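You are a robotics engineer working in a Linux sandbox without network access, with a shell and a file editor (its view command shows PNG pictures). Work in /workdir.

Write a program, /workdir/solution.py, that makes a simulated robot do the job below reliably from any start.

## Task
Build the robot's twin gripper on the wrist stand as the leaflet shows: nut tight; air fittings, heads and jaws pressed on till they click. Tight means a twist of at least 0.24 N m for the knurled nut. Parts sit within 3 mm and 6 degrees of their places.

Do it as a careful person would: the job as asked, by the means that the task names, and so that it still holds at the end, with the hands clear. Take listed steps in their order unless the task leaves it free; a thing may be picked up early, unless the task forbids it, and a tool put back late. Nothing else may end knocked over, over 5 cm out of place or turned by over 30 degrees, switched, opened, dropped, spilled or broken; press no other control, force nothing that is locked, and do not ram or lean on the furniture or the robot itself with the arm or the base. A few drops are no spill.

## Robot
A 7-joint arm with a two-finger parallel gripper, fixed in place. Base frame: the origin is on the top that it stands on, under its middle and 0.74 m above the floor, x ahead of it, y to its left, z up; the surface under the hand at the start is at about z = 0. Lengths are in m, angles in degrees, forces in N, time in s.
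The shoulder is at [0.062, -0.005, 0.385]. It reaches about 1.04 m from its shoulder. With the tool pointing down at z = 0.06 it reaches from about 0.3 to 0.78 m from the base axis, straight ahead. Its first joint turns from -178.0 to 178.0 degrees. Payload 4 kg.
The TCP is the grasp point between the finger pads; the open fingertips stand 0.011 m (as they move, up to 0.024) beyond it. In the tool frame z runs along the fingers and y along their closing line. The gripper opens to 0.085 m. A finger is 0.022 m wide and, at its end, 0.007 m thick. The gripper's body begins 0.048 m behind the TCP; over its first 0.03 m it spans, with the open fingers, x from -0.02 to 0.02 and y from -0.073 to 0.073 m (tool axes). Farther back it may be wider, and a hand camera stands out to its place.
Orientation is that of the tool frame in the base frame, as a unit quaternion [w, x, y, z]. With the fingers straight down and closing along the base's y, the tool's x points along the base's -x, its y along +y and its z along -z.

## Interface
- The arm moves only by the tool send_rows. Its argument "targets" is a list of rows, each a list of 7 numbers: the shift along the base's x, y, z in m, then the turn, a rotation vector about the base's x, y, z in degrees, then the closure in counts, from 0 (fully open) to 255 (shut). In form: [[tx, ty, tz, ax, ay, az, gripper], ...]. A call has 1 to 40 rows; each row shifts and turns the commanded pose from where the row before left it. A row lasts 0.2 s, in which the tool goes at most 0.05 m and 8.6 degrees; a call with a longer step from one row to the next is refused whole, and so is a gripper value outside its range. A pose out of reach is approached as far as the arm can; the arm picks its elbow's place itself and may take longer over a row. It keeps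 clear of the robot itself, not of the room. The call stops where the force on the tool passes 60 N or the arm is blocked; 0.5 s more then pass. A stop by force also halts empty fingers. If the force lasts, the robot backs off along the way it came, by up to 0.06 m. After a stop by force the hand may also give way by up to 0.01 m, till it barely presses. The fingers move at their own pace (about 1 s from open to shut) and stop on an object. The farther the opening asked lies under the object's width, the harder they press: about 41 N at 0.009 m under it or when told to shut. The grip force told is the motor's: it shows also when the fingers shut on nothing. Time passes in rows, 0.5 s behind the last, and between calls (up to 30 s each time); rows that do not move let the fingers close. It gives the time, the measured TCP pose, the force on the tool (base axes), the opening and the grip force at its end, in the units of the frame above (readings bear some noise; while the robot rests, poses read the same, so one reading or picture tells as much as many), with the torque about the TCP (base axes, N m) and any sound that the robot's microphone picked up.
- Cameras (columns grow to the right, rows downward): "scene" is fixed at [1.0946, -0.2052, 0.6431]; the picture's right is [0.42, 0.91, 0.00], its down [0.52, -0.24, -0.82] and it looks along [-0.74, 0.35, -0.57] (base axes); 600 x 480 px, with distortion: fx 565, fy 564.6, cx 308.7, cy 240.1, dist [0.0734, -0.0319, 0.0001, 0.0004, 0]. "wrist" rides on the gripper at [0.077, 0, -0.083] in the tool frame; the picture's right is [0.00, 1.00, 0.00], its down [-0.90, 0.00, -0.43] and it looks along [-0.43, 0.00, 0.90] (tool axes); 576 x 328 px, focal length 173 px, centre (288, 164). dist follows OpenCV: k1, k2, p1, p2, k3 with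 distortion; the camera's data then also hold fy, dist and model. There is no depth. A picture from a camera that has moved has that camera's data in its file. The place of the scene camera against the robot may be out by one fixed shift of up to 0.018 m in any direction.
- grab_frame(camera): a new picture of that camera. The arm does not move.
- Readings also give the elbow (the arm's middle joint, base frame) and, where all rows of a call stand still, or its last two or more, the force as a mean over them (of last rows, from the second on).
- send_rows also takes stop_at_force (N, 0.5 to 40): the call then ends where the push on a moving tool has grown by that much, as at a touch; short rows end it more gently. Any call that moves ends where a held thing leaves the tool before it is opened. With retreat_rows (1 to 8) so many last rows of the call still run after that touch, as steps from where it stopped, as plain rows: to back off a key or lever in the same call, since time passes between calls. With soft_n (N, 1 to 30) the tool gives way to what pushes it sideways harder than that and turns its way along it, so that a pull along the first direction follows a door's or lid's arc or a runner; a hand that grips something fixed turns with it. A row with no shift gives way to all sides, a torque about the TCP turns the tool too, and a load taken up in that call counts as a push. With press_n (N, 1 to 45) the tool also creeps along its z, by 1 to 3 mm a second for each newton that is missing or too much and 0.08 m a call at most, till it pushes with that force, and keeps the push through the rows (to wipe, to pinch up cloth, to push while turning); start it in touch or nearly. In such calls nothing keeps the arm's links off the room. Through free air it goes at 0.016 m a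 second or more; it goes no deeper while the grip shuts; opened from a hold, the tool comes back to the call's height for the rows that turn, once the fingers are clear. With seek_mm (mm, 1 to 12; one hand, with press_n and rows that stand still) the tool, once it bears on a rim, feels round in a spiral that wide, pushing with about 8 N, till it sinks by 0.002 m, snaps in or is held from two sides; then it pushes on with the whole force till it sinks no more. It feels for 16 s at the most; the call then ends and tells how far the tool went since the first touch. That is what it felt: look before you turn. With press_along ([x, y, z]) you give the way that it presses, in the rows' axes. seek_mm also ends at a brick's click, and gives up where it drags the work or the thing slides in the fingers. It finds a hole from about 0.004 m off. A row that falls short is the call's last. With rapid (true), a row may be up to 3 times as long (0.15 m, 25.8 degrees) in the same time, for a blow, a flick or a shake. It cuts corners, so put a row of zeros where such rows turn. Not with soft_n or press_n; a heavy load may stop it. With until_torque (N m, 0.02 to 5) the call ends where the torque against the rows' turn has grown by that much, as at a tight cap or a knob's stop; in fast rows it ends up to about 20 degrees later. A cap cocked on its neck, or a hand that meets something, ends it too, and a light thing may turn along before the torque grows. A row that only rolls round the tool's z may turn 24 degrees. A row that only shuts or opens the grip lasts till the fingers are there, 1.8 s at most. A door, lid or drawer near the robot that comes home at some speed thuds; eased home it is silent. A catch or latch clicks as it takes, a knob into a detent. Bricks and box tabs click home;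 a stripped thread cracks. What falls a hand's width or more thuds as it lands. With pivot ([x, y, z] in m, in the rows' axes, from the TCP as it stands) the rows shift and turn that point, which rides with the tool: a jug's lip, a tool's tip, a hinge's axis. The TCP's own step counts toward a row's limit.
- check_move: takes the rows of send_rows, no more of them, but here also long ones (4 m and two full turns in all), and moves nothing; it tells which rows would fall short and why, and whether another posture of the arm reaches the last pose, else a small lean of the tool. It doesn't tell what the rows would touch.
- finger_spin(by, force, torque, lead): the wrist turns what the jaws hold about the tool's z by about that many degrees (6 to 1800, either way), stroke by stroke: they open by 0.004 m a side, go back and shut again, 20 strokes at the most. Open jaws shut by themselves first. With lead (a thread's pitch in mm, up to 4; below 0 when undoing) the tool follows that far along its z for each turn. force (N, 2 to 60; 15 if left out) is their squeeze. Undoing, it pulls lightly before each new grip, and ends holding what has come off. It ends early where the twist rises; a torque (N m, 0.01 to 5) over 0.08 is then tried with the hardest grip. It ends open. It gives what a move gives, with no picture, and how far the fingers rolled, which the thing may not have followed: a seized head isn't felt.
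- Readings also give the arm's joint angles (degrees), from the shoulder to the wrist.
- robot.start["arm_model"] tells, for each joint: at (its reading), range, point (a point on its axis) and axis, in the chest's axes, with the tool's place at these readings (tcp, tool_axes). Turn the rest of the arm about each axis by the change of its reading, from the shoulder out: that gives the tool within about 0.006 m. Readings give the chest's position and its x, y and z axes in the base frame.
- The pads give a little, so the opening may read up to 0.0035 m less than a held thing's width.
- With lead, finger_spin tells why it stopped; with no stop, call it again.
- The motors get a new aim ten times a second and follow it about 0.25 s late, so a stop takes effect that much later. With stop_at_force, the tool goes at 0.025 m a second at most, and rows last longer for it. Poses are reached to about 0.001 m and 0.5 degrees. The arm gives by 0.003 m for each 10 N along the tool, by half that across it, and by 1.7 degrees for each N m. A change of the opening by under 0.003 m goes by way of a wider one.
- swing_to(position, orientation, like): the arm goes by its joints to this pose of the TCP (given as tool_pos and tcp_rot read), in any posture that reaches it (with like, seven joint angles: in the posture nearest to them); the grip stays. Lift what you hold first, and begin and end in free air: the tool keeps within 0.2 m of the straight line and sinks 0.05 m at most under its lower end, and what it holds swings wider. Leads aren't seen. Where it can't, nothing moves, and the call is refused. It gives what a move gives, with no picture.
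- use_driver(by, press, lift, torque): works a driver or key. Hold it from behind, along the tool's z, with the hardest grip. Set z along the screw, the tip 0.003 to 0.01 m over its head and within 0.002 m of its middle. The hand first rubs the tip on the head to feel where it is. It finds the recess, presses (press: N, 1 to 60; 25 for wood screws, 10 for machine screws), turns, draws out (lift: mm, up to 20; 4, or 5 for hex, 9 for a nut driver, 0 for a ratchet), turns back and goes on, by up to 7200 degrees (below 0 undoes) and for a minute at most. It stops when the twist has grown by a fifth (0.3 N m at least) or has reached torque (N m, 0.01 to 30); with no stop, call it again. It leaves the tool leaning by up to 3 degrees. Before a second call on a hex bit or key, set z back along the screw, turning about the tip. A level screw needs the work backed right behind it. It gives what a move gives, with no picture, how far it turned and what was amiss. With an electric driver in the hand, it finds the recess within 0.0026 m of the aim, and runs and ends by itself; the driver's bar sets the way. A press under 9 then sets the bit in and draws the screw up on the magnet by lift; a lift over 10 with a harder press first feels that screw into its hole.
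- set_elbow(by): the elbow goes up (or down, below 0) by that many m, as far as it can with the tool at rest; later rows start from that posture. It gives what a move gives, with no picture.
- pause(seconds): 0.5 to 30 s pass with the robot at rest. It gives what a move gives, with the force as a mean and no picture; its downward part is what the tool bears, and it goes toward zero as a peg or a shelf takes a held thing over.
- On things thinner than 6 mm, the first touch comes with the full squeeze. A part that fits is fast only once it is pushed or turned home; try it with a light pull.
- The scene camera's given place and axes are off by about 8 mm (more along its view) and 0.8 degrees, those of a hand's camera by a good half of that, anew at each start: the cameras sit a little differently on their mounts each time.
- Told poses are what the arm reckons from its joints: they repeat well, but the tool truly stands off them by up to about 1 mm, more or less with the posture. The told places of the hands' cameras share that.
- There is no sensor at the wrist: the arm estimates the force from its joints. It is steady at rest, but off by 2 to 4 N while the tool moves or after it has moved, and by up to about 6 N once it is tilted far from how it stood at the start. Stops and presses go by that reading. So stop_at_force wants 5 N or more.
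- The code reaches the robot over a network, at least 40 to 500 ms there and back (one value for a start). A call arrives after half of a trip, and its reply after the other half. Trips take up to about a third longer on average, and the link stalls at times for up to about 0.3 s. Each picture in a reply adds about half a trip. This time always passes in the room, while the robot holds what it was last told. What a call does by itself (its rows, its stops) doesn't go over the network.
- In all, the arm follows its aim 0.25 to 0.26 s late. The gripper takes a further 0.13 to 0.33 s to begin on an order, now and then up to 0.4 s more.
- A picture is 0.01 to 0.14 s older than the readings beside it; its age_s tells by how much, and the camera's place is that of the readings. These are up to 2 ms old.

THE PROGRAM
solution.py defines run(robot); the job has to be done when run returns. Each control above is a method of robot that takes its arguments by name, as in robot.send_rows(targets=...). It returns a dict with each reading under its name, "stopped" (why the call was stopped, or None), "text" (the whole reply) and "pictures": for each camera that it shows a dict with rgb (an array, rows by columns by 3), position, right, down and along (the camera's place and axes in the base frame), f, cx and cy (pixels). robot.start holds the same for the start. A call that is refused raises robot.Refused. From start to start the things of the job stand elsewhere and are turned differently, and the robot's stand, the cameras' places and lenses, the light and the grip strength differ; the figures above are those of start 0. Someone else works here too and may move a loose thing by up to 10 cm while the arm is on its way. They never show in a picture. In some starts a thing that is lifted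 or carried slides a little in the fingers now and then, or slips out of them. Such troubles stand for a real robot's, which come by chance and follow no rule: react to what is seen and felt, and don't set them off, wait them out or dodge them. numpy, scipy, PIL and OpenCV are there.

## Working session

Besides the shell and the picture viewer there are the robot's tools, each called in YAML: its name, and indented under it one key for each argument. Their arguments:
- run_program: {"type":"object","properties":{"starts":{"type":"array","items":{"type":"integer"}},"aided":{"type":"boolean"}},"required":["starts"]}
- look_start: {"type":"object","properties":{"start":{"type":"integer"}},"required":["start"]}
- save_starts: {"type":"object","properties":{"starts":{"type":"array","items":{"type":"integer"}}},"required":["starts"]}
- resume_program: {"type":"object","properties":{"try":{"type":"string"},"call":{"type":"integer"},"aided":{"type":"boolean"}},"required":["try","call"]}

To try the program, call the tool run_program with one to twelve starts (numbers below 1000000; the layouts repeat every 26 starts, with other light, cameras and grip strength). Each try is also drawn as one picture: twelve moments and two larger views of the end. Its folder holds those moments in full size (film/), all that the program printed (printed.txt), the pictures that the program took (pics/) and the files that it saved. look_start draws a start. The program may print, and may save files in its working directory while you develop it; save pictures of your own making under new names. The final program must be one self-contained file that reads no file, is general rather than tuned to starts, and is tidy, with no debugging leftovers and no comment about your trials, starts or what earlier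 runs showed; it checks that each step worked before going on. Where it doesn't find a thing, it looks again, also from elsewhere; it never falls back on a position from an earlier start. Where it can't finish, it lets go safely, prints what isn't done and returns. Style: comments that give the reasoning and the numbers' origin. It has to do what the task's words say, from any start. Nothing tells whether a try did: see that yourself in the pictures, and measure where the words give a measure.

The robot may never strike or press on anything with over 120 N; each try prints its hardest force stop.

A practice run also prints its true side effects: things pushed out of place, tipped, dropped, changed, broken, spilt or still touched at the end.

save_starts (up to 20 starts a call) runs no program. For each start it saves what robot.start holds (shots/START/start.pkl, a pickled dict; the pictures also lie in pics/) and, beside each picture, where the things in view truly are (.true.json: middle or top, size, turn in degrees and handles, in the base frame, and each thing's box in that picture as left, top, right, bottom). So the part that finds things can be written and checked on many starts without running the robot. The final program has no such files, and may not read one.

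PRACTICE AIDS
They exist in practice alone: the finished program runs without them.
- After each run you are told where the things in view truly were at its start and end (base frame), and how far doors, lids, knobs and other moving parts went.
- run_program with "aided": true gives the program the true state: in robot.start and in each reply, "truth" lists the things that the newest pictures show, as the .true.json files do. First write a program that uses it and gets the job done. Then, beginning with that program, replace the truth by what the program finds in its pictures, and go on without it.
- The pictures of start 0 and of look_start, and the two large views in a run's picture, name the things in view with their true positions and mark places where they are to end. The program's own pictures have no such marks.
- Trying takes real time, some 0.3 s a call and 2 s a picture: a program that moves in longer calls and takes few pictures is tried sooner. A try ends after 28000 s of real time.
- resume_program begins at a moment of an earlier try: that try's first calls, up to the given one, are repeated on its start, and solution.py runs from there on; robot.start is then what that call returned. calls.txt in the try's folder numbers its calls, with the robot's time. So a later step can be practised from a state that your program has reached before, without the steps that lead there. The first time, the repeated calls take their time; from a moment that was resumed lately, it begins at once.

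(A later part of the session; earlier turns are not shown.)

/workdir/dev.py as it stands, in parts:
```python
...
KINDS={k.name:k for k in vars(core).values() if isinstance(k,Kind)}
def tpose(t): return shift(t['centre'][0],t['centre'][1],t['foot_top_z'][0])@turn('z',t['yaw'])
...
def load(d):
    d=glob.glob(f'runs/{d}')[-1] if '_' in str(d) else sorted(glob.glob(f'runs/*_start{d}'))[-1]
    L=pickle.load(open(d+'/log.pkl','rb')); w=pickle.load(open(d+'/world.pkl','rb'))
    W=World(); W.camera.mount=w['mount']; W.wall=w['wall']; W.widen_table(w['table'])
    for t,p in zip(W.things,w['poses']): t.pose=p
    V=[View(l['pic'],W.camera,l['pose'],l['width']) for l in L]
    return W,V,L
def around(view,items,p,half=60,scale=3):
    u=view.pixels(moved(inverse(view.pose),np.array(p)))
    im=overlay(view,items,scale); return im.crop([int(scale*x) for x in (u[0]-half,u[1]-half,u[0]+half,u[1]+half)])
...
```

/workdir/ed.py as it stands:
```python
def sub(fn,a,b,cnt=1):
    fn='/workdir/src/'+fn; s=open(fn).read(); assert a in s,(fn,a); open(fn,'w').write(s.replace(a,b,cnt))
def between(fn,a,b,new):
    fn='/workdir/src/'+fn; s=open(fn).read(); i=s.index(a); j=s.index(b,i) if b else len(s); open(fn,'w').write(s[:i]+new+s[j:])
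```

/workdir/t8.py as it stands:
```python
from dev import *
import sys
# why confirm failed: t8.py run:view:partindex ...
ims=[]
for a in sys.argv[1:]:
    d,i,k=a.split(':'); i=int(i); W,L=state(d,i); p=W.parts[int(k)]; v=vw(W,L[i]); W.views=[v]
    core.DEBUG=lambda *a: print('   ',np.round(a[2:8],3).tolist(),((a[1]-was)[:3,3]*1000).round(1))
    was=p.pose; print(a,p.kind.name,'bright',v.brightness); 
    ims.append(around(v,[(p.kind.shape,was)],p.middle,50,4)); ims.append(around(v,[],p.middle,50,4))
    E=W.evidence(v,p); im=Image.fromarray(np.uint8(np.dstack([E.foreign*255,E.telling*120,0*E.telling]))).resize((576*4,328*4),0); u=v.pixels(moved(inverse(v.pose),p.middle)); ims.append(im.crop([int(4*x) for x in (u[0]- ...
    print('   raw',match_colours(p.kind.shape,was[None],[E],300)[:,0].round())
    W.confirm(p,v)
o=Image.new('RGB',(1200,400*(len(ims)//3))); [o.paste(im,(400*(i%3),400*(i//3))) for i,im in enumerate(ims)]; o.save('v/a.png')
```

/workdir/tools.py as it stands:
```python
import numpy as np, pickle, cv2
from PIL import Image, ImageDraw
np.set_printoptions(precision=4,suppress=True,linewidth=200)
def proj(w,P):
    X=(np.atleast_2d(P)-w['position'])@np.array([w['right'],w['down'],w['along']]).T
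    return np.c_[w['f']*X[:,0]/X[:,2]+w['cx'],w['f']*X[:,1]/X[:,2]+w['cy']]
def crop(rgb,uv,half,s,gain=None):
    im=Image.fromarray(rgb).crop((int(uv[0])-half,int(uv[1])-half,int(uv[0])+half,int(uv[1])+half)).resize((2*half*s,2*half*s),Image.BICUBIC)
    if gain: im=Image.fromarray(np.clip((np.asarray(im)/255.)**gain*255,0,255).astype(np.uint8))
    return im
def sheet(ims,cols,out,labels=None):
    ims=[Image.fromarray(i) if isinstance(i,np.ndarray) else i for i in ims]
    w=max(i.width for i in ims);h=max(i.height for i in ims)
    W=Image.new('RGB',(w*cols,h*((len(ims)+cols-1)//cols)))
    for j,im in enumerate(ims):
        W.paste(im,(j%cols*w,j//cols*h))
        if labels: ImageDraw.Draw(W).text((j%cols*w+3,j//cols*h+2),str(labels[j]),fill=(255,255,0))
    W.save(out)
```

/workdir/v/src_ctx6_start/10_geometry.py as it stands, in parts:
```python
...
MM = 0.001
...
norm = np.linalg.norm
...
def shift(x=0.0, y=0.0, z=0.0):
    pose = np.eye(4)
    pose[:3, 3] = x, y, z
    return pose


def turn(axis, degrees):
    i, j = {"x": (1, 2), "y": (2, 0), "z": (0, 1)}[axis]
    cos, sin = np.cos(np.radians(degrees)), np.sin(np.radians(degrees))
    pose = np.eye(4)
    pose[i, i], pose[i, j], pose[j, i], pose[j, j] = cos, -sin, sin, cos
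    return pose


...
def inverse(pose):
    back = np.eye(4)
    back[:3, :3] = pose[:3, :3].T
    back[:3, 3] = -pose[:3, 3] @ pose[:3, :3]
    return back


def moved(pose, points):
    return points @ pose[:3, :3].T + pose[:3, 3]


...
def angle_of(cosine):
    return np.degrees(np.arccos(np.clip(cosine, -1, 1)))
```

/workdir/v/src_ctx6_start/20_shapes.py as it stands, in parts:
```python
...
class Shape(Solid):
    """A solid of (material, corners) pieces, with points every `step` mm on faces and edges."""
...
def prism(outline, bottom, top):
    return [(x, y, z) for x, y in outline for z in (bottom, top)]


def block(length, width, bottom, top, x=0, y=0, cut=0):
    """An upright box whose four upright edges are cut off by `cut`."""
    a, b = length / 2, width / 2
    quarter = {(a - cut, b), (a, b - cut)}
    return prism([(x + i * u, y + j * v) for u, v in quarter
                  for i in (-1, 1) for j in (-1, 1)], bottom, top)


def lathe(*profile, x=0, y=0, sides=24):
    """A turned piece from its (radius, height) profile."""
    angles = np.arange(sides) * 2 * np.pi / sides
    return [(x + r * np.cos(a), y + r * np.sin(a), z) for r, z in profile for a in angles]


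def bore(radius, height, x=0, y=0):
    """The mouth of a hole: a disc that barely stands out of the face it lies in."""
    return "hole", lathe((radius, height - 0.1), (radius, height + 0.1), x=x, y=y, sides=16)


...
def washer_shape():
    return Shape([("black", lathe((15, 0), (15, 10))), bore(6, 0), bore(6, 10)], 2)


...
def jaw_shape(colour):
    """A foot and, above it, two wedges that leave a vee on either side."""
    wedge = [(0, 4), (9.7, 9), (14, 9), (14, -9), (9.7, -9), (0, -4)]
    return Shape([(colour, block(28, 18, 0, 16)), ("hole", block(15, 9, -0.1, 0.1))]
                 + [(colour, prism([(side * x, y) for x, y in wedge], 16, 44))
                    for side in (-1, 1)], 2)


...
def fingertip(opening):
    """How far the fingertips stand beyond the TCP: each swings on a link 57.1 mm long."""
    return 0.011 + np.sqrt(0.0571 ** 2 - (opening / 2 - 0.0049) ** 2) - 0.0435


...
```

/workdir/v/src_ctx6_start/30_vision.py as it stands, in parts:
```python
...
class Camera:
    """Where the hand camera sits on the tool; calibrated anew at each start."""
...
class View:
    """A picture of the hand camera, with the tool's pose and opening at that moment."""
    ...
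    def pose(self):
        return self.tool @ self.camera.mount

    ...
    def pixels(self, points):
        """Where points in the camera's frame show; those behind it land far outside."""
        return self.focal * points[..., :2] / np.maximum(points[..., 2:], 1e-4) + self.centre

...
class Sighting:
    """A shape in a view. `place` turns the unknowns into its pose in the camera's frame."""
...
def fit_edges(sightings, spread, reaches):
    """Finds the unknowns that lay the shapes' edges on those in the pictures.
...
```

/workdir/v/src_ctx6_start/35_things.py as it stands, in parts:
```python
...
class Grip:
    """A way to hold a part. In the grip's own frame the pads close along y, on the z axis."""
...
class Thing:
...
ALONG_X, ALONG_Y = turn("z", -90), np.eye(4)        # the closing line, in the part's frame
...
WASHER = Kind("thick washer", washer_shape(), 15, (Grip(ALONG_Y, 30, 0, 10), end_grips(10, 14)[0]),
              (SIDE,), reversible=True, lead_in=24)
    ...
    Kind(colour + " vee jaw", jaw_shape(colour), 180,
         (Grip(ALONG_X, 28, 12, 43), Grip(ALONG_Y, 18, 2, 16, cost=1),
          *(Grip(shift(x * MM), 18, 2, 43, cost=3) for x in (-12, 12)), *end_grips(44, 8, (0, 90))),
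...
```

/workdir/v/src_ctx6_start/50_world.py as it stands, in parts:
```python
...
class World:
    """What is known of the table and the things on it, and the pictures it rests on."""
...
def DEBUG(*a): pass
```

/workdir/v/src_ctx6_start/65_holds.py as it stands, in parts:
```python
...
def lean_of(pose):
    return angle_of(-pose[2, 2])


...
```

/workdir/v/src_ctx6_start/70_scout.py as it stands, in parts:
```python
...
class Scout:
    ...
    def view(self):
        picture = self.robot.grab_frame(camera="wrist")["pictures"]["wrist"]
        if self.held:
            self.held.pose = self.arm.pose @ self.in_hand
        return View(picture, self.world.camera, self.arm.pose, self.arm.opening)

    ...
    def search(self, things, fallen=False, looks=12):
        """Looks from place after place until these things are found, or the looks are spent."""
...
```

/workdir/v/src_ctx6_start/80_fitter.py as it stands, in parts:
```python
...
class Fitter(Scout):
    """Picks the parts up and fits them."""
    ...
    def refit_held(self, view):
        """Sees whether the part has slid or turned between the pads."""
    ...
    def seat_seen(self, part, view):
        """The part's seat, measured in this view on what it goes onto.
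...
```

View /workdir/v/a.png

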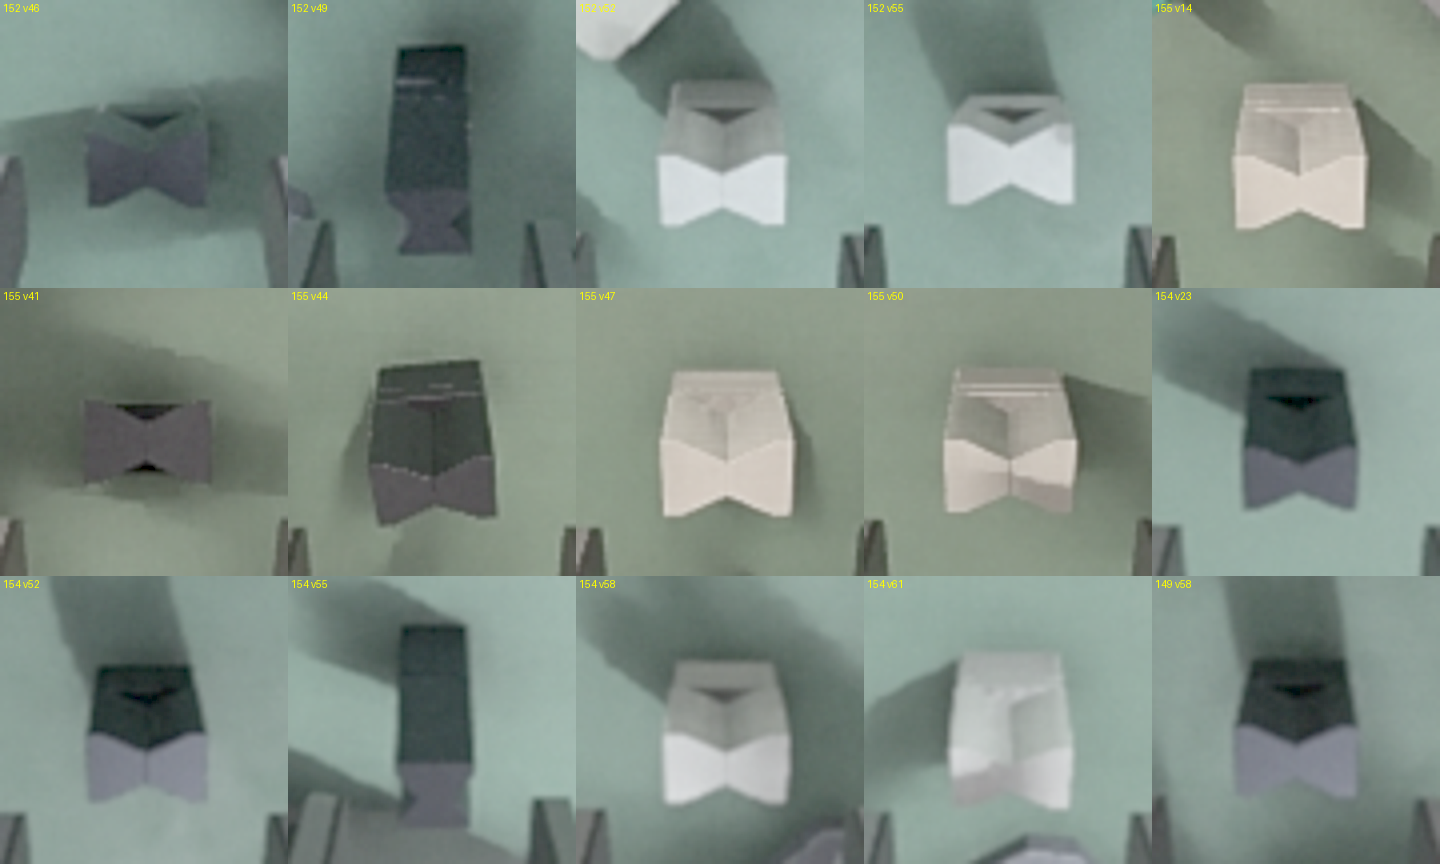

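```bash
cd /workdir; export OMP_NUM_THREADS=1; cat > t9.py <<'E'
from dev import *
import re,sys
# dataset of confirm views: (run, i, name)
D=[]
for d in sorted(glob.glob('runs/020_*')+glob.glob('runs/016_*')):
    try: L=pickle.load(open(f'{d}/log.pkl','rb'))
    except: continue
    w=pickle.load(open(d+'/world.pkl','rb'))
    for line in open(f'{d}/log.txt'):
        m=re.search(r'confirm v(\d+) ([a-z ]+?) \[',line)
        if not m: continue
        i=int(m[1]); l=L[i]
        ts=[t for t in l['truth'] or [] if t['name']==m[2]]
        if not ts: continue
        t=min(ts,key=lambda t:norm(t['centre']-l['pose'][:3,3]))
        D.append(dict(run=d[5:],i=i,name=m[2],l=l,t=t,mount=w['mount'],table=w['table'],wall=w['wall']))
pickle.dump(D,open('v/confirms.pkl','wb'))
import collections; print(collections.Counter(x['name'] for x in D)); print(D[0]['t'])
E
python t9.py
cat > t10.py <<'E'
from dev import *
D=pickle.load(open('v/confirms.pkl','rb'))
def score(names,shape):
    out=[]
    for x in D:
        if x['name'] not in names or abs(x['t']['foot_top_z'][0])>.002 or abs(x['t']['foot_top_z'][1]-shape.corners[:,2].max())>.003: continue
        c=Camera(); c.mount=x['mount']; v=x.get('v') or View(x['l']['pic'],c,x['l']['pose'],x['l']['width']); x['v']=v
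        P=tpose(x['t']); back=inverse(v.pose)
        s=Sighting(v,shape,lambda u:back@shift(*u[:3])@P@turn('z',u[3]),[])
        u,sh=fit_edges([s],[.001,.001,.0005,1],(3,2,1.5)); out.append(sh)
    return np.array(out)
def jaw(waist=4,end=9,land=14,foot=16,top=44,L=14):
    wedge=[(0,waist),(land,end),(L,end),(L,-end),(land,-end),(0,-waist)]
    return Shape([("black", block(2*L, 18, 0, foot))]+[("black", prism([(s*x, y) for x, y in set(wedge)], foot, top)) for s in (-1, 1)], 2)
if __name__=='__main__':
  for names in (['black vee jaw'],['white vee jaw']):
    for kw in (dict(land=9.7),{},dict(land=13),dict(waist=3),dict(waist=3.5),dict(waist=4.5),dict(foot=14),dict(foot=15),dict(foot=17),dict(foot=18),dict(L=13.5,land=13.5),dict(end=8.5)):
        s=score(names,jaw(**kw)); print(names,kw,len(s),s.mean().round(3),s.min().round(2))
  for c in (0,.5,1,1.5):
    for R in (14.5,15):
      for r in (5.5,6):
        s=score(['thick washer'],Shape([("black", lathe((R-c, 0), (R,c+.001),(R,10-c-.001),(R-c, 10))), bore(r, 0), bore(r, 10)], 2)); print(c,R,r,s.mean().round(3),s.min().round(2))
E
python t10.py
```

```text
Counter({'air fitting': 56, 'thick washer': 50, 'black vee jaw': 47, 'thin dowel': 29, 'thick dowel': 28, 'white vee jaw': 15, 'blue gripper head': 11, 'carrier bar': 9, 'orange gripper head': 9, 'knurled nut': 8})
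{'name': 'thick dowel', 'centre': [0.448, 0.398, 0.016], 'size': [0.016, 0.016, 0.032], 'yaw': -167.0, 'tilt': 0, 'foot_top_z': [0.0, 0.032]}
['black vee jaw'] {'land': 9.7} 47 0.686 0.56
['black vee jaw'] {} 47 0.728 0.6
['black vee jaw'] {'land': 13} 47 0.748 0.64
['black vee jaw'] {'waist': 3} 47 0.706 0.4
['black vee jaw'] {'waist': 3.5} 47 0.708 0.52
['black vee jaw'] {'waist': 4.5} 47 0.736 0.61
['black vee jaw'] {'foot': 14} 47 0.715 0.6
['black vee jaw'] {'foot': 15} 47 0.721 0.6
['black vee jaw'] {'foot': 17} 47 0.73 0.6
['black vee jaw'] {'foot': 18} 47 0.745 0.6
['black vee jaw'] {'L': 13.5, 'land': 13.5} 47 0.745 0.56
['black vee jaw'] {'end': 8.5} 47 0.708 0.5
['white vee jaw'] {'land': 9.7} 13 0.788 0.57
['white vee jaw'] {} 13 0.734 0.48
['white vee jaw'] {'land': 13} 13 0.775 0.55
['white vee jaw'] {'waist': 3} 13 0.659 0.5
['white vee jaw'] {'waist': 3.5} 13 0.693 0.51
['white vee jaw'] {'waist': 4.5} 13 0.764 0.54
['white vee jaw'] {'foot': 14} 13 0.689 0.52
['white vee jaw'] {'foot': 15} 13 0.71 0.52
['white vee jaw'] {'foot': 17} 13 0.743 0.54
['white vee jaw'] {'foot': 18} 13 0.735 0.55
['white vee jaw'] {'L': 13.5, 'land': 13.5} 13 0.638 0.37
['white vee jaw'] {'end': 8.5} 13 0.693 0.5
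0 14.5 5.5 0.406 0.13
0 14.5 6 0.4 0.11
0 15 5.5 0.412 0.16
0 15 6 0.411 0.17
0.5 14.5 5.5 0.405 0.15
0.5 14.5 6 0.402 0.16
0.5 15 5.5 0.436 0.17
0.5 15 6 0.432 0.17
1 14.5 5.5 0.361 0.12
1 14.5 6 0.358 0.14
1 15 5.5 0.4 0.18
1 15 6 0.4 0.18
1.5 14.5 5.5 0.322 0.05
1.5 14.5 6 0.326 0.06
1.5 15 5.5 0.374 0.18
1.5 15 6 0.371 0.15
```

```bash
cd /workdir; export OMP_NUM_THREADS=1; cat > t11.py <<'E'
from t10 import *
import t10
seen=set(); D2=[]
for x in D:
    k=(x['run'],x['name'],tuple(np.round(x['t']['centre'],2)))
    if k not in seen: seen.add(k); D2.append(x)
t10.D[:]=D2
def jaw(waist=4,end=9,land=13,foot=16,top=44,L=14,fl=14,fw=9):
    wedge=[(0,waist),(land,end),(L,end),(L,-end),(land,-end),(0,-waist)]
    return Shape([("black", block(2*fl, 2*fw, 0, foot))]+[("black", prism([(s*x, y) for x, y in set(wedge)], foot, top)) for s in (-1, 1)], 2)
p=dict(waist=4.4,end=9,land=12.5,foot=17,top=44,L=14,fl=14,fw=9)
names=['black vee jaw','white vee jaw']
best=score(names,jaw(**p)).mean()
for it in range(2):
  for k,st in dict(waist=.4,land=.7,foot=1,end=.3,L=.3,fl=.4,fw=.4).items():
    for sg in (1,-1):
        while True:
            q=dict(p); q[k]+=sg*st
            if q['land']>q['L']: break
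            s=score(names,jaw(**q)).mean()
            if s>best+.002: best,p=s,q
            else: break
  print(best,p)
print(score(names,jaw(**p)).round(2))
ims=[];lab=[]
for x in D2:
    if x['name']=='thick washer':
        c=Camera(); c.mount=x['mount']; v=View(x['l']['pic'],c,x['l']['pose'],x['l']['width'])
        u=v.pixels(moved(inverse(v.pose),np.array(x['t']['centre'])))
        ims.append(crop(x['l']['pic']['rgb'],u,24,6,.5)); lab.append(x['run'])
        ims.append(around(v,[(WASHER.shape,tpose(x['t']))],x['t']['centre'],24,6)); lab.append('')
sheet(ims[:20],4,'v/a.png',lab)
E
python t11.py
```

```text
0.8853385598604462 {'waist': 4.800000000000001, 'end': 9, 'land': 10.400000000000002, 'foot': 18, 'top': 44, 'L': 14, 'fl': 14, 'fw': 9}
0.8934212608884888 {'waist': 4.4, 'end': 9, 'land': 10.400000000000002, 'foot': 18, 'top': 44, 'L': 14, 'fl': 14, 'fw': 9}
[0.83 0.97 0.85 0.98 0.9  0.91 0.92 0.76 0.68 0.85 1.   0.87 0.7  0.94 0.9  0.97 0.73 0.97 0.96 0.92 0.9  0.96 0.88 0.98 0.83 0.97 0.95 0.95]
```

View /workdir/v/a.png

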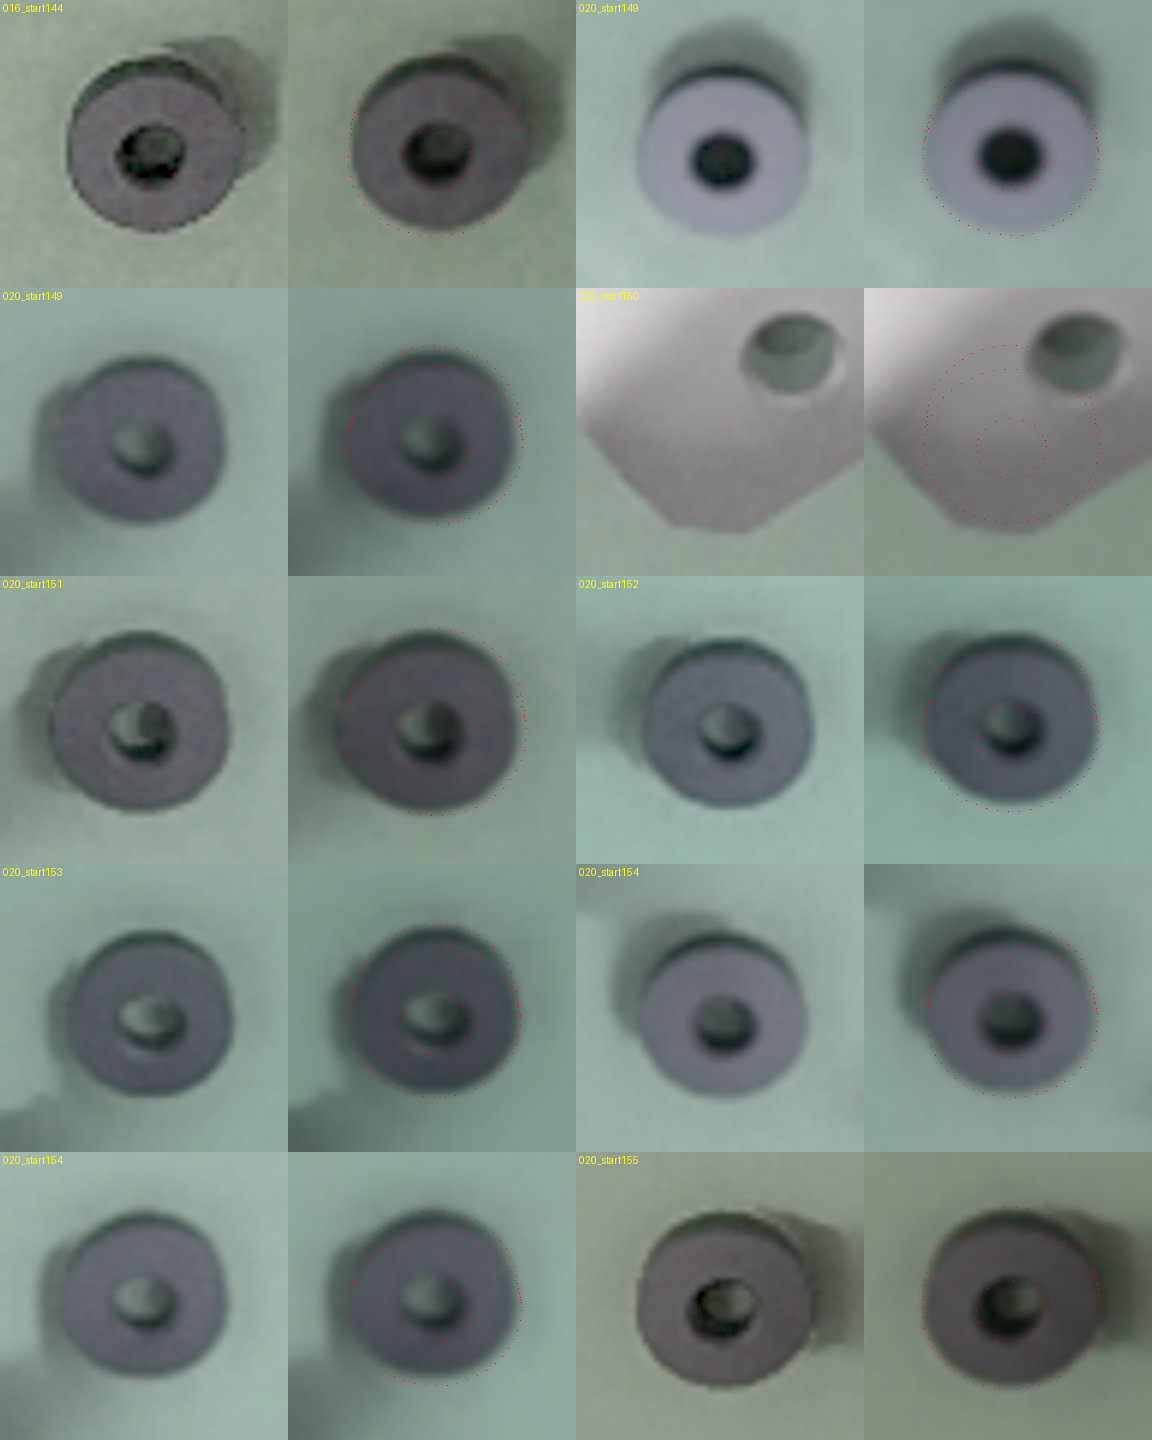

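```bash
cd /workdir; export OMP_NUM_THREADS=1; python - <<'E'
from ed import *
sub('20_shapes.py','wedge = [(0, 4), (9.7, 9), (14, 9), (14, -9), (9.7, -9), (0, -4)]','wedge = [(0, 4.4), (10.4, 9), (14, 9), (14, -9), (10.4, -9), (0, -4.4)]')
sub('20_shapes.py','block(28, 18, 0, 16)), ("hole"','block(28, 18, 0, 18)), ("hole"')
sub('20_shapes.py','for x, y in wedge], 16, 44))','for x, y in wedge], 18, 44))')
sub('20_shapes.py','lathe((15, 0), (15, 10))), bore(6, 0), bore(6, 10)]','lathe((14.8, 0), (14.8, 10))), bore(5.7, 0), bore(5.7, 10)]')
sub('35_things.py','Grip(ALONG_Y, 18, 2, 16, cost=1)','Grip(ALONG_Y, 18, 2, 18, cost=1)')
E
./build.sh; grep -n "moved None" runs/020_*/log.txt | awk '{print $1,$4,$5,$6,$7}' | cut -c1-80 | awk '!s[$3 $4 substr($1,1,20)]++'; grep -h "confirm" runs/020_*/log.txt runs/016_*/log.txt | grep -oP "moved \[.*?\]" | tr -d '[]' | awk '{if (($2*$2+$3*$3)>16) print}' | head; python t8.py 153:30:1 149:58:9
```

```text
runs/020_start149/log.txt:28:[133 v26 thick washer [640.
runs/020_start149/log.txt:87:[264 v49 orange gripper head
runs/020_start149/log.txt:116:[380 v66 black vee jaw
runs/020_start149/log.txt:222:[1752 v399 white vee jaw
runs/020_start150/log.txt:36:[156 v23 thick washer [404.5
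runs/020_start151/log.txt:73:[236 v43 air fitting [
runs/020_start153/log.txt:37:[194 v30 thin dowel [781.4
moved 63.6 60.4  0. 
153:30:1 thin dowel bright 93.08716583251953
   raw [100. 135. 135.]
    [97.847, 131.352, 0.539, 1.0, 0.0, -0.0] [-0.7 -0.3  0. ]
    [98.336, 131.366, 0.561, 1.0, 0.0, -0.0] [-0.7 -0.3  0. ]
    [101.341, 131.319, 0.549, 1.0, 0.0, -0.0] [-0.7 -0.4  0. ]
149:58:9 black vee jaw bright 96.79545593261719
   raw [ 913. 1001. 1001.]
    [910.056, 1034.159, 0.9, 1.0, 0.0, -0.0] [0.1 0.2 0. ]
    [910.053, 1034.176, 0.9, 1.0, 0.0, -0.0] [0.1 0.2 0. ]
```

View /workdir/v/a.png

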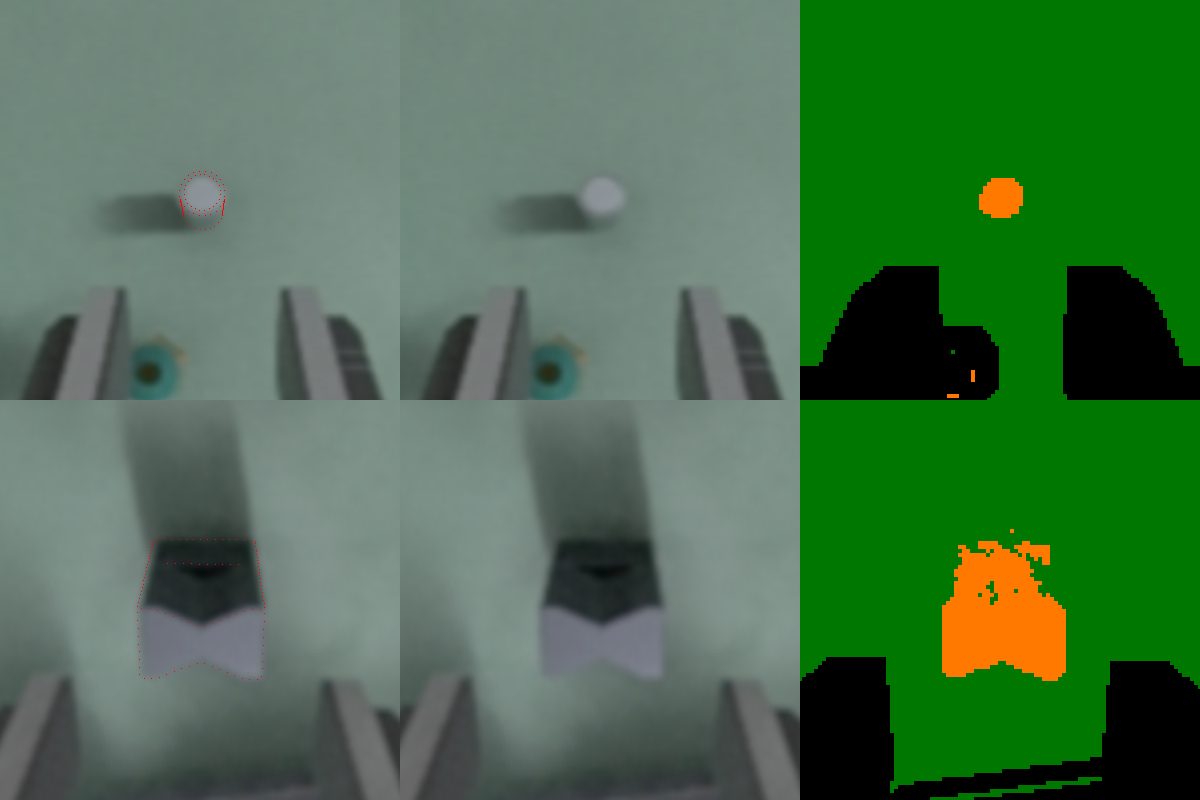

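```bash
cd /workdir; export OMP_NUM_THREADS=1; sed -n '28,31p;87,90p' runs/020_start149/log.txt | cut -c1-230;  sed -n '73,76p' runs/020_start151/log.txt | cut -c1-230; grep -h "held v" runs/020_*/log.txt | cut -c1-170 | awk '{print}' | grep -v "slid" | awk '{for(i=1;i<=NF;i++) if($i=="err"){print $(i-2), $(i-1)}}' | sort -n | tr '\n' ';' ; echo; grep "held v" runs/020_*/log.txt | grep slid | cut -c10-190
```

```text
[133 306s] confirm v26 thick washer [640.   20.    0.1] moved None err None cost 1.8 lean 0 spin -32 seat True w30 off0 pitch 0
[145 328s] recovered v29 thick washer 0 (array([640.7,  22.7,   0.1]), 'up', [0.0, 0.0, 1.0], 'flat', np.True_, 'err', (array([-0.3,  0.7,  0.1]), 0)) cpu 76
[149 336s] confirm v30 thick washer [640.7  22.7   0.1] moved [ 0.2 -0.3  0. ] err (array([-0.1,  0.4,  0.1]), 0) cost 1.8 lean 0 spin 42 seat True w30 off0 pitch 0
[152 343s] closed 30.0 None F [ 0.1  0.6 -1.1]
[264 716s] confirm v49 orange gripper head [920.5 185.5   0.1] moved None err None cost 21.5 lean 45 spin 131 seat False w64.3 off0 pitch 0
[279 744s] recovered v52 orange gripper head 0 (array([922.3, 184.4,   0.1]), 'up', [0.0, 0.0, 1.0], 'flat', np.True_, 'err', (array([ 0.3,  0.4, -0.5]), 0.8)) cpu 86
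[286 758s] confirm v53 orange gripper head [922.3 184.4   0.1] moved [-0.  -0.8  0. ] err (array([ 0.3, -0.4, -0.5]), 0.7) cost 21.6 lean 45 spin -48 seat False w64.3 off0 pitch 0
[289 766s] closed 64.0 None F [-5.4  0.2  4.6]
[236 585s] confirm v43 air fitting [ 793.4 -111.2    0. ] moved None err None cost 0.9 lean 10 spin 34 seat True w16.5 off0 pitch 0
[249 604s] recovered v46 air fitting 0 (array([ 793.6, -113.6,    0. ]), 'up', [0.0, 0.0, 1.0], 'flat', np.True_, 'err', (array([ 1.6,  0.4, -0.4]), 0)) cpu 78
[254 614s] confirm v47 air fitting [ 793.6 -113.6    0. ] moved [-1.1 -0.1  0. ] err (array([ 0.5,  0.3, -0.4]), 0) cost 1.0 lean 10 spin -39 seat True w16.5 off0 pitch 0
[257 620s] closed 17.3 None F [-0.4  1.2  1.7]
0.38 0.44;0.45 0.53;0.48 0.55;0.49 0.51;0.5 0.51;0.5 0.57;0.52 0.56;0.56 0.59;0.57 0.57;0.57 0.59;0.57 0.62;0.59 0.61;0.6 0.62;0.6 0.65;0.61 0.61;0.61 0.62;0.61 0.64;0.61 0.66;0.61 0.66;0.61 0.66;0.61 0.67;0.62 0.63;0.62 0.63;0.62 0.64;0.62 0.71;0.63 0.62;0.63 0.65;0.63 0.65;0.63 0.66;0.63 0.66;0.64 0.65;0.64 0.69;0.64 0.71;0.64 0.73;0.65 0.64;0.65 0.66;0.65 0.67;0.65 0.73;0.67 0.75;0.68 0.67;0.68 0.68;0.68 0.73;0.68 0.75;0.69 0.7;0.69 0.71;0.69 0.73;0.7 0.72;0.7 0.74;0.7 0.79;0.71 0.71;0.71 0.72;0.71 0.74;0.71 0.78;0.71 0.8;0.72 0.72;0.72 0.73;0.72 0.75;0.73 0.73;0.74 0.74;0.74 0.77;0.76 0.74;0.76 0.77;0.76 0.77;0.76 0.79;0.76 0.8;0.76 0.8;0.76 0.83;0.77 0.78;0.78 0.84;0.78 0.86;0.79 0.78;0.79 0.8;0.81 0.82;0.81 0.82;0.82 0.83;0.82 0.84;0.83 0.81;0.83 0.88;0.86 0.86;
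start149/log.txt:[106 252s] held v22 [ 3.8  2.6 -2.2] 0.9 slid [ 3.8  2.6 -2.2] 0.76 0.9 err before (array([-0.1,  0. , -0.4]), 0)
start149/log.txt:[155 349s] held v31 [3.1 2.2 1.9] 0.8 slid [3.1 2.2 1.9] 0.52 0.8 err before (array([ 0.4, -0.2, -0.5]), 0)
start149/log.txt:[157 350s] held v32 [ 4.3  2.6 -2.8] 0.86 slid [ 4.3  2.6 -2.8] 0.56 0.86 err before (array([-1.4, -1.2, -3.4]), 0)
start149/log.txt:[159 353s] held v33 [3.6 2.1 0.4] 0.82 slid [3.6 2.1 0.4] 0.57 0.82 err before (array([-2.1, -1.4, -4.1]), 0)
start149/log.txt:[225 651s] held v43 [5.5 0.2 0.1] 0.59 slid [5.5 0.2 0.1] 0.28 0.59 err before (array([-1.6,  0.2,  0.4]), 0)
start149/log.txt:[227 653s] held v44 [ 6.3  0.5 -0.5] 0.63 slid [ 6.3  0.5 -0.5] 0.32 0.63 err before (array([-2.2,  0.2, -5.3]), 0)
start149/log.txt:[1795 3891s] held v408 [5.  1.9 0.5] 0.78 slid [5.  1.9 0.5] 0.33 0.78 err before (array([-0.2,  1.3,  3.5]), -0.2)
start149/log.txt:[1797 3893s] held v409 [4.8 1.8 0.3] 0.79 slid [4.8 1.8 0.3] 0.41 0.79 err before (array([-0.8, -0.8, -2.2]), 0.4)
start150/log.txt:[77 193s] held v15 [ 0.9  0.9 -2.7] 0.83 slid [ 0.9  0.9 -2.7] 0.72 0.83 err before (array([0.1, 0.8, 0.5]), 0)
start150/log.txt:[123 278s] held v19 [ 0.2 -0.3 -2.9] 0.86 slid [ 0.2 -0.3 -2.9] 0.52 0.86 err before (array([ 0.1, -1. ,  1.6]), -0.1)
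start151/log.txt:[77 146s] held v16 [ 8.1 -1.7  4.6] 0.8 slid [ 8.1 -1.7  4.6] 0.43 0.8 err before (array([1. , 0.2, 9.5]), 0)
start151/log.txt:[79 147s] held v17 [10.3  1.   0.7] 0.81 slid [10.3  1.   0.7] 0.47 0.81 err before (array([ 2.9, -1.1,  1.3]), 0)
start151/log.txt:[81 149s] held v18 [ 9.9  0.1 -0. ] 0.78 slid [ 9.9  0.1 -0. ] 0.4 0.78 err before (array([ 1.8,  0.6, -1.2]), 0)
start151/log.txt:[100 192s] held v21 [ 4.5 -0.1 -0.1] 0.75 slid [ 4.5 -0.1 -0.1] 0.55 0.75 err before (array([1.2, 0.6, 4.2]), 0.3)
start151/log.txt:[102 194s] held v22 [ 5.   0.2 -0.4] 0.78 slid [ 5.   0.2 -0.4] 0.54 0.78 err before (array([ 1. ,  0.3, -0.9]), 0.3)
start151/log.txt:[118 221s] held v25 [2.5 1.8 0.2] 0.89 slid [2.5 1.8 0.2] 0.78 0.89 err before (array([ 0.6,  0.7, -0.4]), 0)
start151/log.txt:[200 536s] held v37 [ 5.7 -2.6  4.8] 0.84 slid [ 5.7 -2.6  4.8] 0.69 0.84 err before (array([-0.5, -1.5,  1.5]), 0)
start151/log.txt:[222 568s] held v39 [ 2.9  2.6 -0. ] 0.78 slid [ 2.9  2.6 -0. ] 0.62 0.78 err before (array([1.1, 1.3, 0.9]), 0)
start151/log.txt:[226 570s] held v41 [ 3.   2.7 -0. ] 0.75 slid [ 3.   2.7 -0. ] 0.63 0.75 err before (array([1.6, 0.6, 0.3]), 0)
start152/log.txt:[113 241s] held v22 [ 3.4  2.4 -1.3] 0.76 slid [ 3.4  2.4 -1.3] 0.63 0.76 err before (array([ 0.4, -0.5, -0.1]), 0)
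start152/log.txt:[115 242s] held v23 [ 3.7  2.2 -3.2] 0.78 slid [ 3.7  2.2 -3.2] 0.62 0.78 err before (array([-0.1,  2. , -3.2]), 0)
start152/log.txt:[117 243s] held v24 [3.  2.3 1. ] 0.79 slid [3.  2.3 1. ] 0.61 0.79 err before (array([-0.2,  2.2, -3.9]), 0)
start152/log.txt:[162 492s] held v31 [2.3 2.5 6.2] 0.8 slid [2.3 2.5 6.2] 0.7 0.8 err before (array([-0.3,  0.1, -0.6]), 0)
start153/log.txt:[99 200s] held v17 [ 6.4 -2.  -0.4] 0.86 slid [ 6.4 -2.  -0.4] 0.7 0.86 err before (array([ 0.1, -0.2,  0.2]), 0)
start153/log.txt:[718 1344s] held v130 [2.6 2.7 1. ] 0.79 slid [2.6 2.7 1. ] 0.6 0.79 err before (array([0. , 0.5, 0.4]), 0)
start153/log.txt:[720 1345s] held v131 [2.5 2.8 1.3] 0.79 slid [2.5 2.8 1.3] 0.56 0.79 err before (array([-1.1, -1.4, -2.7]), 0)
start153/log.txt:[732 1378s] held v132 [  0.    0.4 -18.2] 0.68 slid [  0.    0.4 -18.2] 0.36 0.68 err before (array([-1. , -1.3, -5.5]), 0)
start153/log.txt:[734 1381s] held v133 [  1.5   1.5 -15. ] 0.66 slid [  1.5   1.5 -15. ] 0.32 0.66 err before (array([-0.6, -0.3, -3.8]), 0)
start153/log.txt:[736 1382s] held v134 [  0.8   1.  -15. ] 0.63 slid [  0.8   1.  -15. ] 0.29 0.63 err before (array([-0.8, -0.8, -4.7]), 0)
start154/log.txt:[105 266s] held v22 [3.4 2.5 0.5] 0.82 slid [3.4 2.5 0.5] 0.63 0.82 err before (array([ 0.6, -0.2,  0.2]), 0)
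start154/log.txt:[148 360s] held v29 [2.2 2.5 3.3] 0.81 slid [2.2 2.5 3.3] 0.56 0.81 err before (array([0.2, 0.7, 0.1]), 0)
start154/log.txt:[150 362s] held v30 [2.7 3.  1.7] 0.78 slid [2.7 3.  1.7] 0.59 0.78 err before (array([-1.8,  1.1, -1.3]), 0)
start154/log.txt:[152 364s] held v31 [2.6 2.9 2.4] 0.78 slid [2.6 2.9 2.4] 0.54 0.78 err before (array([-2.1,  0.7, -2.4]), 0)
start154/log.txt:[192 622s] held v38 [ 1.6  1.7 -0.3] 0.72 slid [ 1.6  1.7 -0.3] 0.62 0.72 err before (array([-0. ,  0.2,  0.6]), 0)
start154/log.txt:[209 656s] held v41 [ 4.4 -2.7 -8.5] 0.85 slid [ 4.4 -2.7 -8.5] 0.24 0.85 err before (array([-2.4, -0.3, -0.1]), 0)
start154/log.txt:[211 659s] held v42 [ 6.9 -3.2 -9.4] 0.9 slid [ 6.9 -3.2 -9.4] 0.28 0.9 err before (array([-0.4,  0.5, -4.1]), 0)
start154/log.txt:[213 661s] held v43 [ 3.8 -3.3 -8.5] 0.9 slid [ 3.8 -3.3 -8.5] 0.26 0.9 err before (array([-0.7,  0.1, -7.1]), 0)
start155/log.txt:[68 179s] held v15 [1.9 1.8 1.2] 0.7 slid [1.9 1.8 1.2] 0.59 0.7 err before (array([ 0.5, -0.6, -0.2]), 0.0)
start155/log.txt:[100 241s] held v20 [ 2.6  1.9 -1.8] 0.85 slid [ 2.6  1.9 -1.8] 0.72 0.85 err before (array([ 0.5, -0.4, -0.7]), 0)
start155/log.txt:[102 242s] held v21 [ 2.3  1.6 -1.6] 0.85 slid [ 2.3  1.6 -1.6] 0.73 0.85 err before (array([-1.7,  0.5, -2.4]), 0)
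start155/log.txt:[150 529s] held v28 [ 1.1  2.2 -8.9] 0.91 slid [ 1.1  2.2 -8.9] 0.7 0.91 err before (array([-0. , -0.5, -0.2]), 0)
start155/log.txt:[152 532s] held v29 [ 2.1  0.5 -0.7] 0.97 slid [ 2.1  0.5 -0.7] 0.78 0.97 err before (array([-1.5,  2.5, -1.6]), 0)
start155/log.txt:[154 534s] held v30 [ 1.1  2.1 -9. ] 0.85 slid [ 1.1  2.1 -9. ] 0.7 0.85 err before (array([-0.3,  0.7, -2.5]), 0)
start155/log.txt:[274 761s] held v48 [1.5 1.6 0.9] 0.69 slid [1.5 1.6 0.9] 0.58 0.69 err before (array([0.3, 0.3, 0. ]), 0.7)
```

```bash
cd /workdir; export OMP_NUM_THREADS=1; cat > t12.py <<'E'
from dev import *
import sys
# dataset of held views
D=[]
for d in sorted(glob.glob('runs/02*')+glob.glob('runs/016_*')):
    try: L=pickle.load(open(f'{d}/log.pkl','rb'))
    except: continue
    w=pickle.load(open(d+'/world.pkl','rb')); W=World(); n=0
    for i,l in enumerate(L):
        if l.get('held') is None: continue
        if L[i-1].get('held') is None: first=i; n+=1
        elif i-first>1: continue
        if n>18: break
        k=W.things[l['held']].kind
        ts=[t for t in l['truth'] or [] if t['name']==k.name]
        if not ts: continue
        t=min(ts,key=lambda t:norm(t['centre']-l['pose'][:3,3]))
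        D.append(dict(run=d[5:],i=i,name=k.name,l=l,t=t,mount=w['mount'],grasped=L[first]['in_hand'],pick=L[first-1]['pose']))
pickle.dump(D,open('v/helds.pkl','wb')); print(len(D))
E
python t12.py
cat > t13.py <<'E'
from dev import *
import sys
D=pickle.load(open('v/helds.pkl','rb'))
class A: pass
rows=[];t0=time.time()
for x in D:
    s=Fitter.__new__(Fitter); s.arm=A(); s.arm.pose=x['l']['pose']; s.world=A(); s.world.camera=Camera(); s.world.camera.mount=x['mount']
    s.held=Thing(KINDS[x['name']]); s.as_grasped=x['grasped']; s.down_at_grasp=-x['pick'][2,:3]
    v=View(x['l']['pic'],s.world.camera,x['l']['pose'],x['l']['width'])
    got=[]; core.DEBUG=lambda *a: got.append(a)
    s.refit_held(v)
    m=s.held.kind.shape.middle
    e0=(moved(s.arm.pose@x['grasped'],m)-x['t']['centre'])*1000; e1=(s.held.middle-x['t']['centre'])*1000
    tilt=angle_of(abs(s.held.pose[2,2])); tilt0=angle_of(abs((s.arm.pose@x['grasped'])[2,2])); tt=min(x['t']['tilt'],180-x['t']['tilt'])
    rows.append([norm(e0[:2]),abs(e0[2]),abs(tilt0-tt),norm(e1[:2]),abs(e1[2]),abs(tilt-tt)])
    if norm(e1[:2])>1.5 or abs(e1[2])>2 or abs(tilt-tt)>2.5 or abs(e0[2])>2.5 or abs(tilt0-tt)>2.5: print(x['run'][-3:],x['i'],x['name'][:10],'lean %d'%lean_of(s.arm.pose),'before',e0.round(1),round(tilt0),'after',e1.round(1),round(tilt),'true',tt,'fit',(got[0][2]*[1000,1000,1]).round(1),np.round(got[0][3:],2))
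R=np.array(rows); print('mean',R.mean(0).round(2),'p90',np.percentile(R,90,axis=0).round(2),(time.time()-t0)/len(D))
E
python - <<'E'
from ed import *
between('80_fitter.py','    def refit_held(','    def seat_seen(','''    def refit_held(self, view):
        """Sees whether the part has slid or turned between the pads."""
        pads = shift(z=fingertip(view.opening) - 0.01)
        back = inverse(self.world.camera.mount)

        def fit(down, slide, degrees, spread, reaches):
            down = down * [1, 0, 1] / norm(down[::2])

            def in_hand(x):
                offset = down * (slide + x[0]) + np.cross(down, [0, 1, 0]) * x[1]
                return (shift(*offset) @ pads @ turn("y", degrees + x[2]) @ inverse(pads)
                        @ self.as_grasped)

            sighting = Sighting(view, self.held.kind.shape, lambda x: back @ in_hand(x), [])
            unknowns, share = fit_edges([sighting], spread, reaches)
            return share, in_hand(unknowns), unknowns + [slide, 0, degrees]

        # If it hasn't, the grasp tells its pose better than this view does.
        downs = [-self.arm.pose[2, :3], self.down_at_grasp]
        still = fit(downs[0], 0, 0, (0.0005, 0.0003, 0.5), (2, 1.5))
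        # One view hardly tells a distance, so it counts that a part only slides down.
        downs = downs if downs[0] @ downs[1] < 0.97 else downs[:1]
        starts = [(slide * MM, 0) for slide in range(0, 31, 3)] + [
            (slide * MM, degrees) for slide in (0, 4, 8) for degrees in (-16, -8, 8, 16)]
        slid = max((fit(down, slide, degrees, (0.002, 0.0003 + slide / 20, 3), (4, 2.5, 1.5))
                    for down in downs for slide, degrees in starts), key=lambda one: one[0])
        share, self.in_hand, unknowns = slid if slid[0] > still[0] + 0.12 else still
        DEBUG("held", self.held, unknowns, share, still[0], slid[0])
        self.held.pose = self.arm.pose @ self.in_hand

''')
E
./build.sh; python t13.py
```

```text
135
144 16 carrier ba lean 9 before [ 1.  -0.2  3.3] 0 after [ 0.8 -0.4 -0.7] 1 true 1 fit [3.8 0.3 1. ] [0.82 0.65 0.82]
144 17 carrier ba lean 9 before [0.3 0.1 4. ] 1 after [ 0.1 -0.2  0. ] 0 true 0 fit [3.9 0.4 1.1] [0.82 0.64 0.82]
144 42 orange gri lean 34 before [ 0.4 -0.   6.1] 0 after [-0.5  0.9 -1.1] 2 true 2 fit [ 7.1  1.  -1.9] [0.82 0.33 0.82]
144 43 orange gri lean 40 before [ 0.4 -0.7  6.4] 5 after [-0.9  0.6 -0.7] 7 true 7 fit [ 7.   1.6 -2. ] [0.79 0.29 0.79]
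149 43 air fittin lean 15 before [-1.6  0.2  0.4] 0 after [-2.3  0.  -6.8] 1 true 1 fit [7.1 0.8 0.5] [0.59 0.31 0.59]
149 44 air fittin lean 14 before [-2.   0.3  0.2] 0 after [-2.6  0.1 -6.9] 1 true 2 fit [7.1 0.8 0.6] [0.61 0.32 0.61]
149 408 white vee  lean 0 before [-0.2  1.3  3.5] 0 after [-0.3  0.  -0.8] 0 true 1 fit [4.4 1.3 0.2] [0.95 0.33 0.95]
149 409 white vee  lean 0 before [-0.8  1.2  2.9] 0 after [-0.8 -0.  -1.4] 0 true 1 fit [4.3 1.2 0.4] [0.93 0.36 0.93]
149 412 white vee  lean 0 before [-0.2  0.3 23.9] 1 after [-0.2 -1.  -0.6] 1 true 0 fit [24.5  1.2  1.3] [0.94 0.42 0.94]
150 19 carrier ba lean 50 before [ 0.1 -1.   1.6] 0 after [ 0.  -0.9  0.1] 3 true 3 fit [ 0.5 -0.2 -2.7] [0.85 0.52 0.85]
151 13 thick dowe lean 10 before [1.4 0.8 0.1] 0 after [ 1.3  0.9 -0. ] 0 true 0 fit [0.1 0.  0.1] [0.86 0.86 0.86]
151 16 thin dowel lean 0 before [1.  0.2 9.5] 0 after [ 0.7  0.5 -1.4] 1 true 3 fit [10.9  0.5  0.8] [0.82 0.42 0.82]
151 17 thin dowel lean 4 before [1.6 0.2 9.6] 5 after [ 1.1  0.8 -0.7] 4 true 7 fit [10.2  0.9  0.6] [0.81 0.44 0.81]
151 21 carrier ba lean 0 before [1.2 0.6 4.2] 0 after [ 1.1  0.7 -0.7] 0 true 0 fit [ 4.9  0.1 -0.4] [0.77 0.55 0.77]
151 22 carrier ba lean 0 before [1.  0.3 3.5] 0 after [ 0.9  0.4 -1.3] 0 true 0 fit [ 4.9  0.1 -0.3] [0.78 0.54 0.78]
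151 28 knurled nu lean 34 before [1.2 2.4 0.6] 0 after [1.2 2.5 0.6] 0 true 0 fit [ 0.  -0.   0.1] [0.81 0.81 0.81]
151 39 air fittin lean 10 before [1.1 1.3 0.9] 0 after [1.  1.2 0.5] 0 true 2 fit [ 0.3  0.1 -0.2] [0.61 0.61 0.64]
151 40 air fittin lean 10 before [1.4 1.2 0.8] 0 after [1.4 1.1 0.4] 0 true 2 fit [ 0.4  0.1 -0.2] [0.61 0.61 0.63]
153 17 thick dowe lean 54 before [ 0.1 -0.2  0.2] 0 after [ 1.2  0.8 -5.2] 0 true 0 fit [ 5.4 -1.5 -0.1] [0.84 0.71 0.84]
154 29 thick wash lean 0 before [0.2 0.7 0.1] 0 after [0.5 0.7 1. ] 5 true 0 fit [-0.9  0.2  4.7] [0.75 0.57 0.75]
154 41 air fittin lean 29 before [-2.4 -0.3 -0.1] 0 after [-2.9 -0.5 -9. ] 10 true 5 fit [ 9.3 -1.7 -9.9] [0.82 0.23 0.82]
154 42 air fittin lean 38 before [-1.8  0.1 -0.2] 8 after [-3.9 -0.5 -7.4] 11 true 3 fit [  7.7  -2.1 -19.2] [0.59 0.26 0.59]
155 29 air fittin lean 38 before [ 0.1 -0.2  0.6] 9 after [-0.1  0.2 -2.1] 8 true 9 fit [ 2.6  0.4 -0.8] [0.95 0.78 0.95]
mean [0.68 0.9  0.46 0.68 0.74 0.51] p90 [1.3  1.12 0.82 1.22 1.11 0.82] 0.12824913130866156
```

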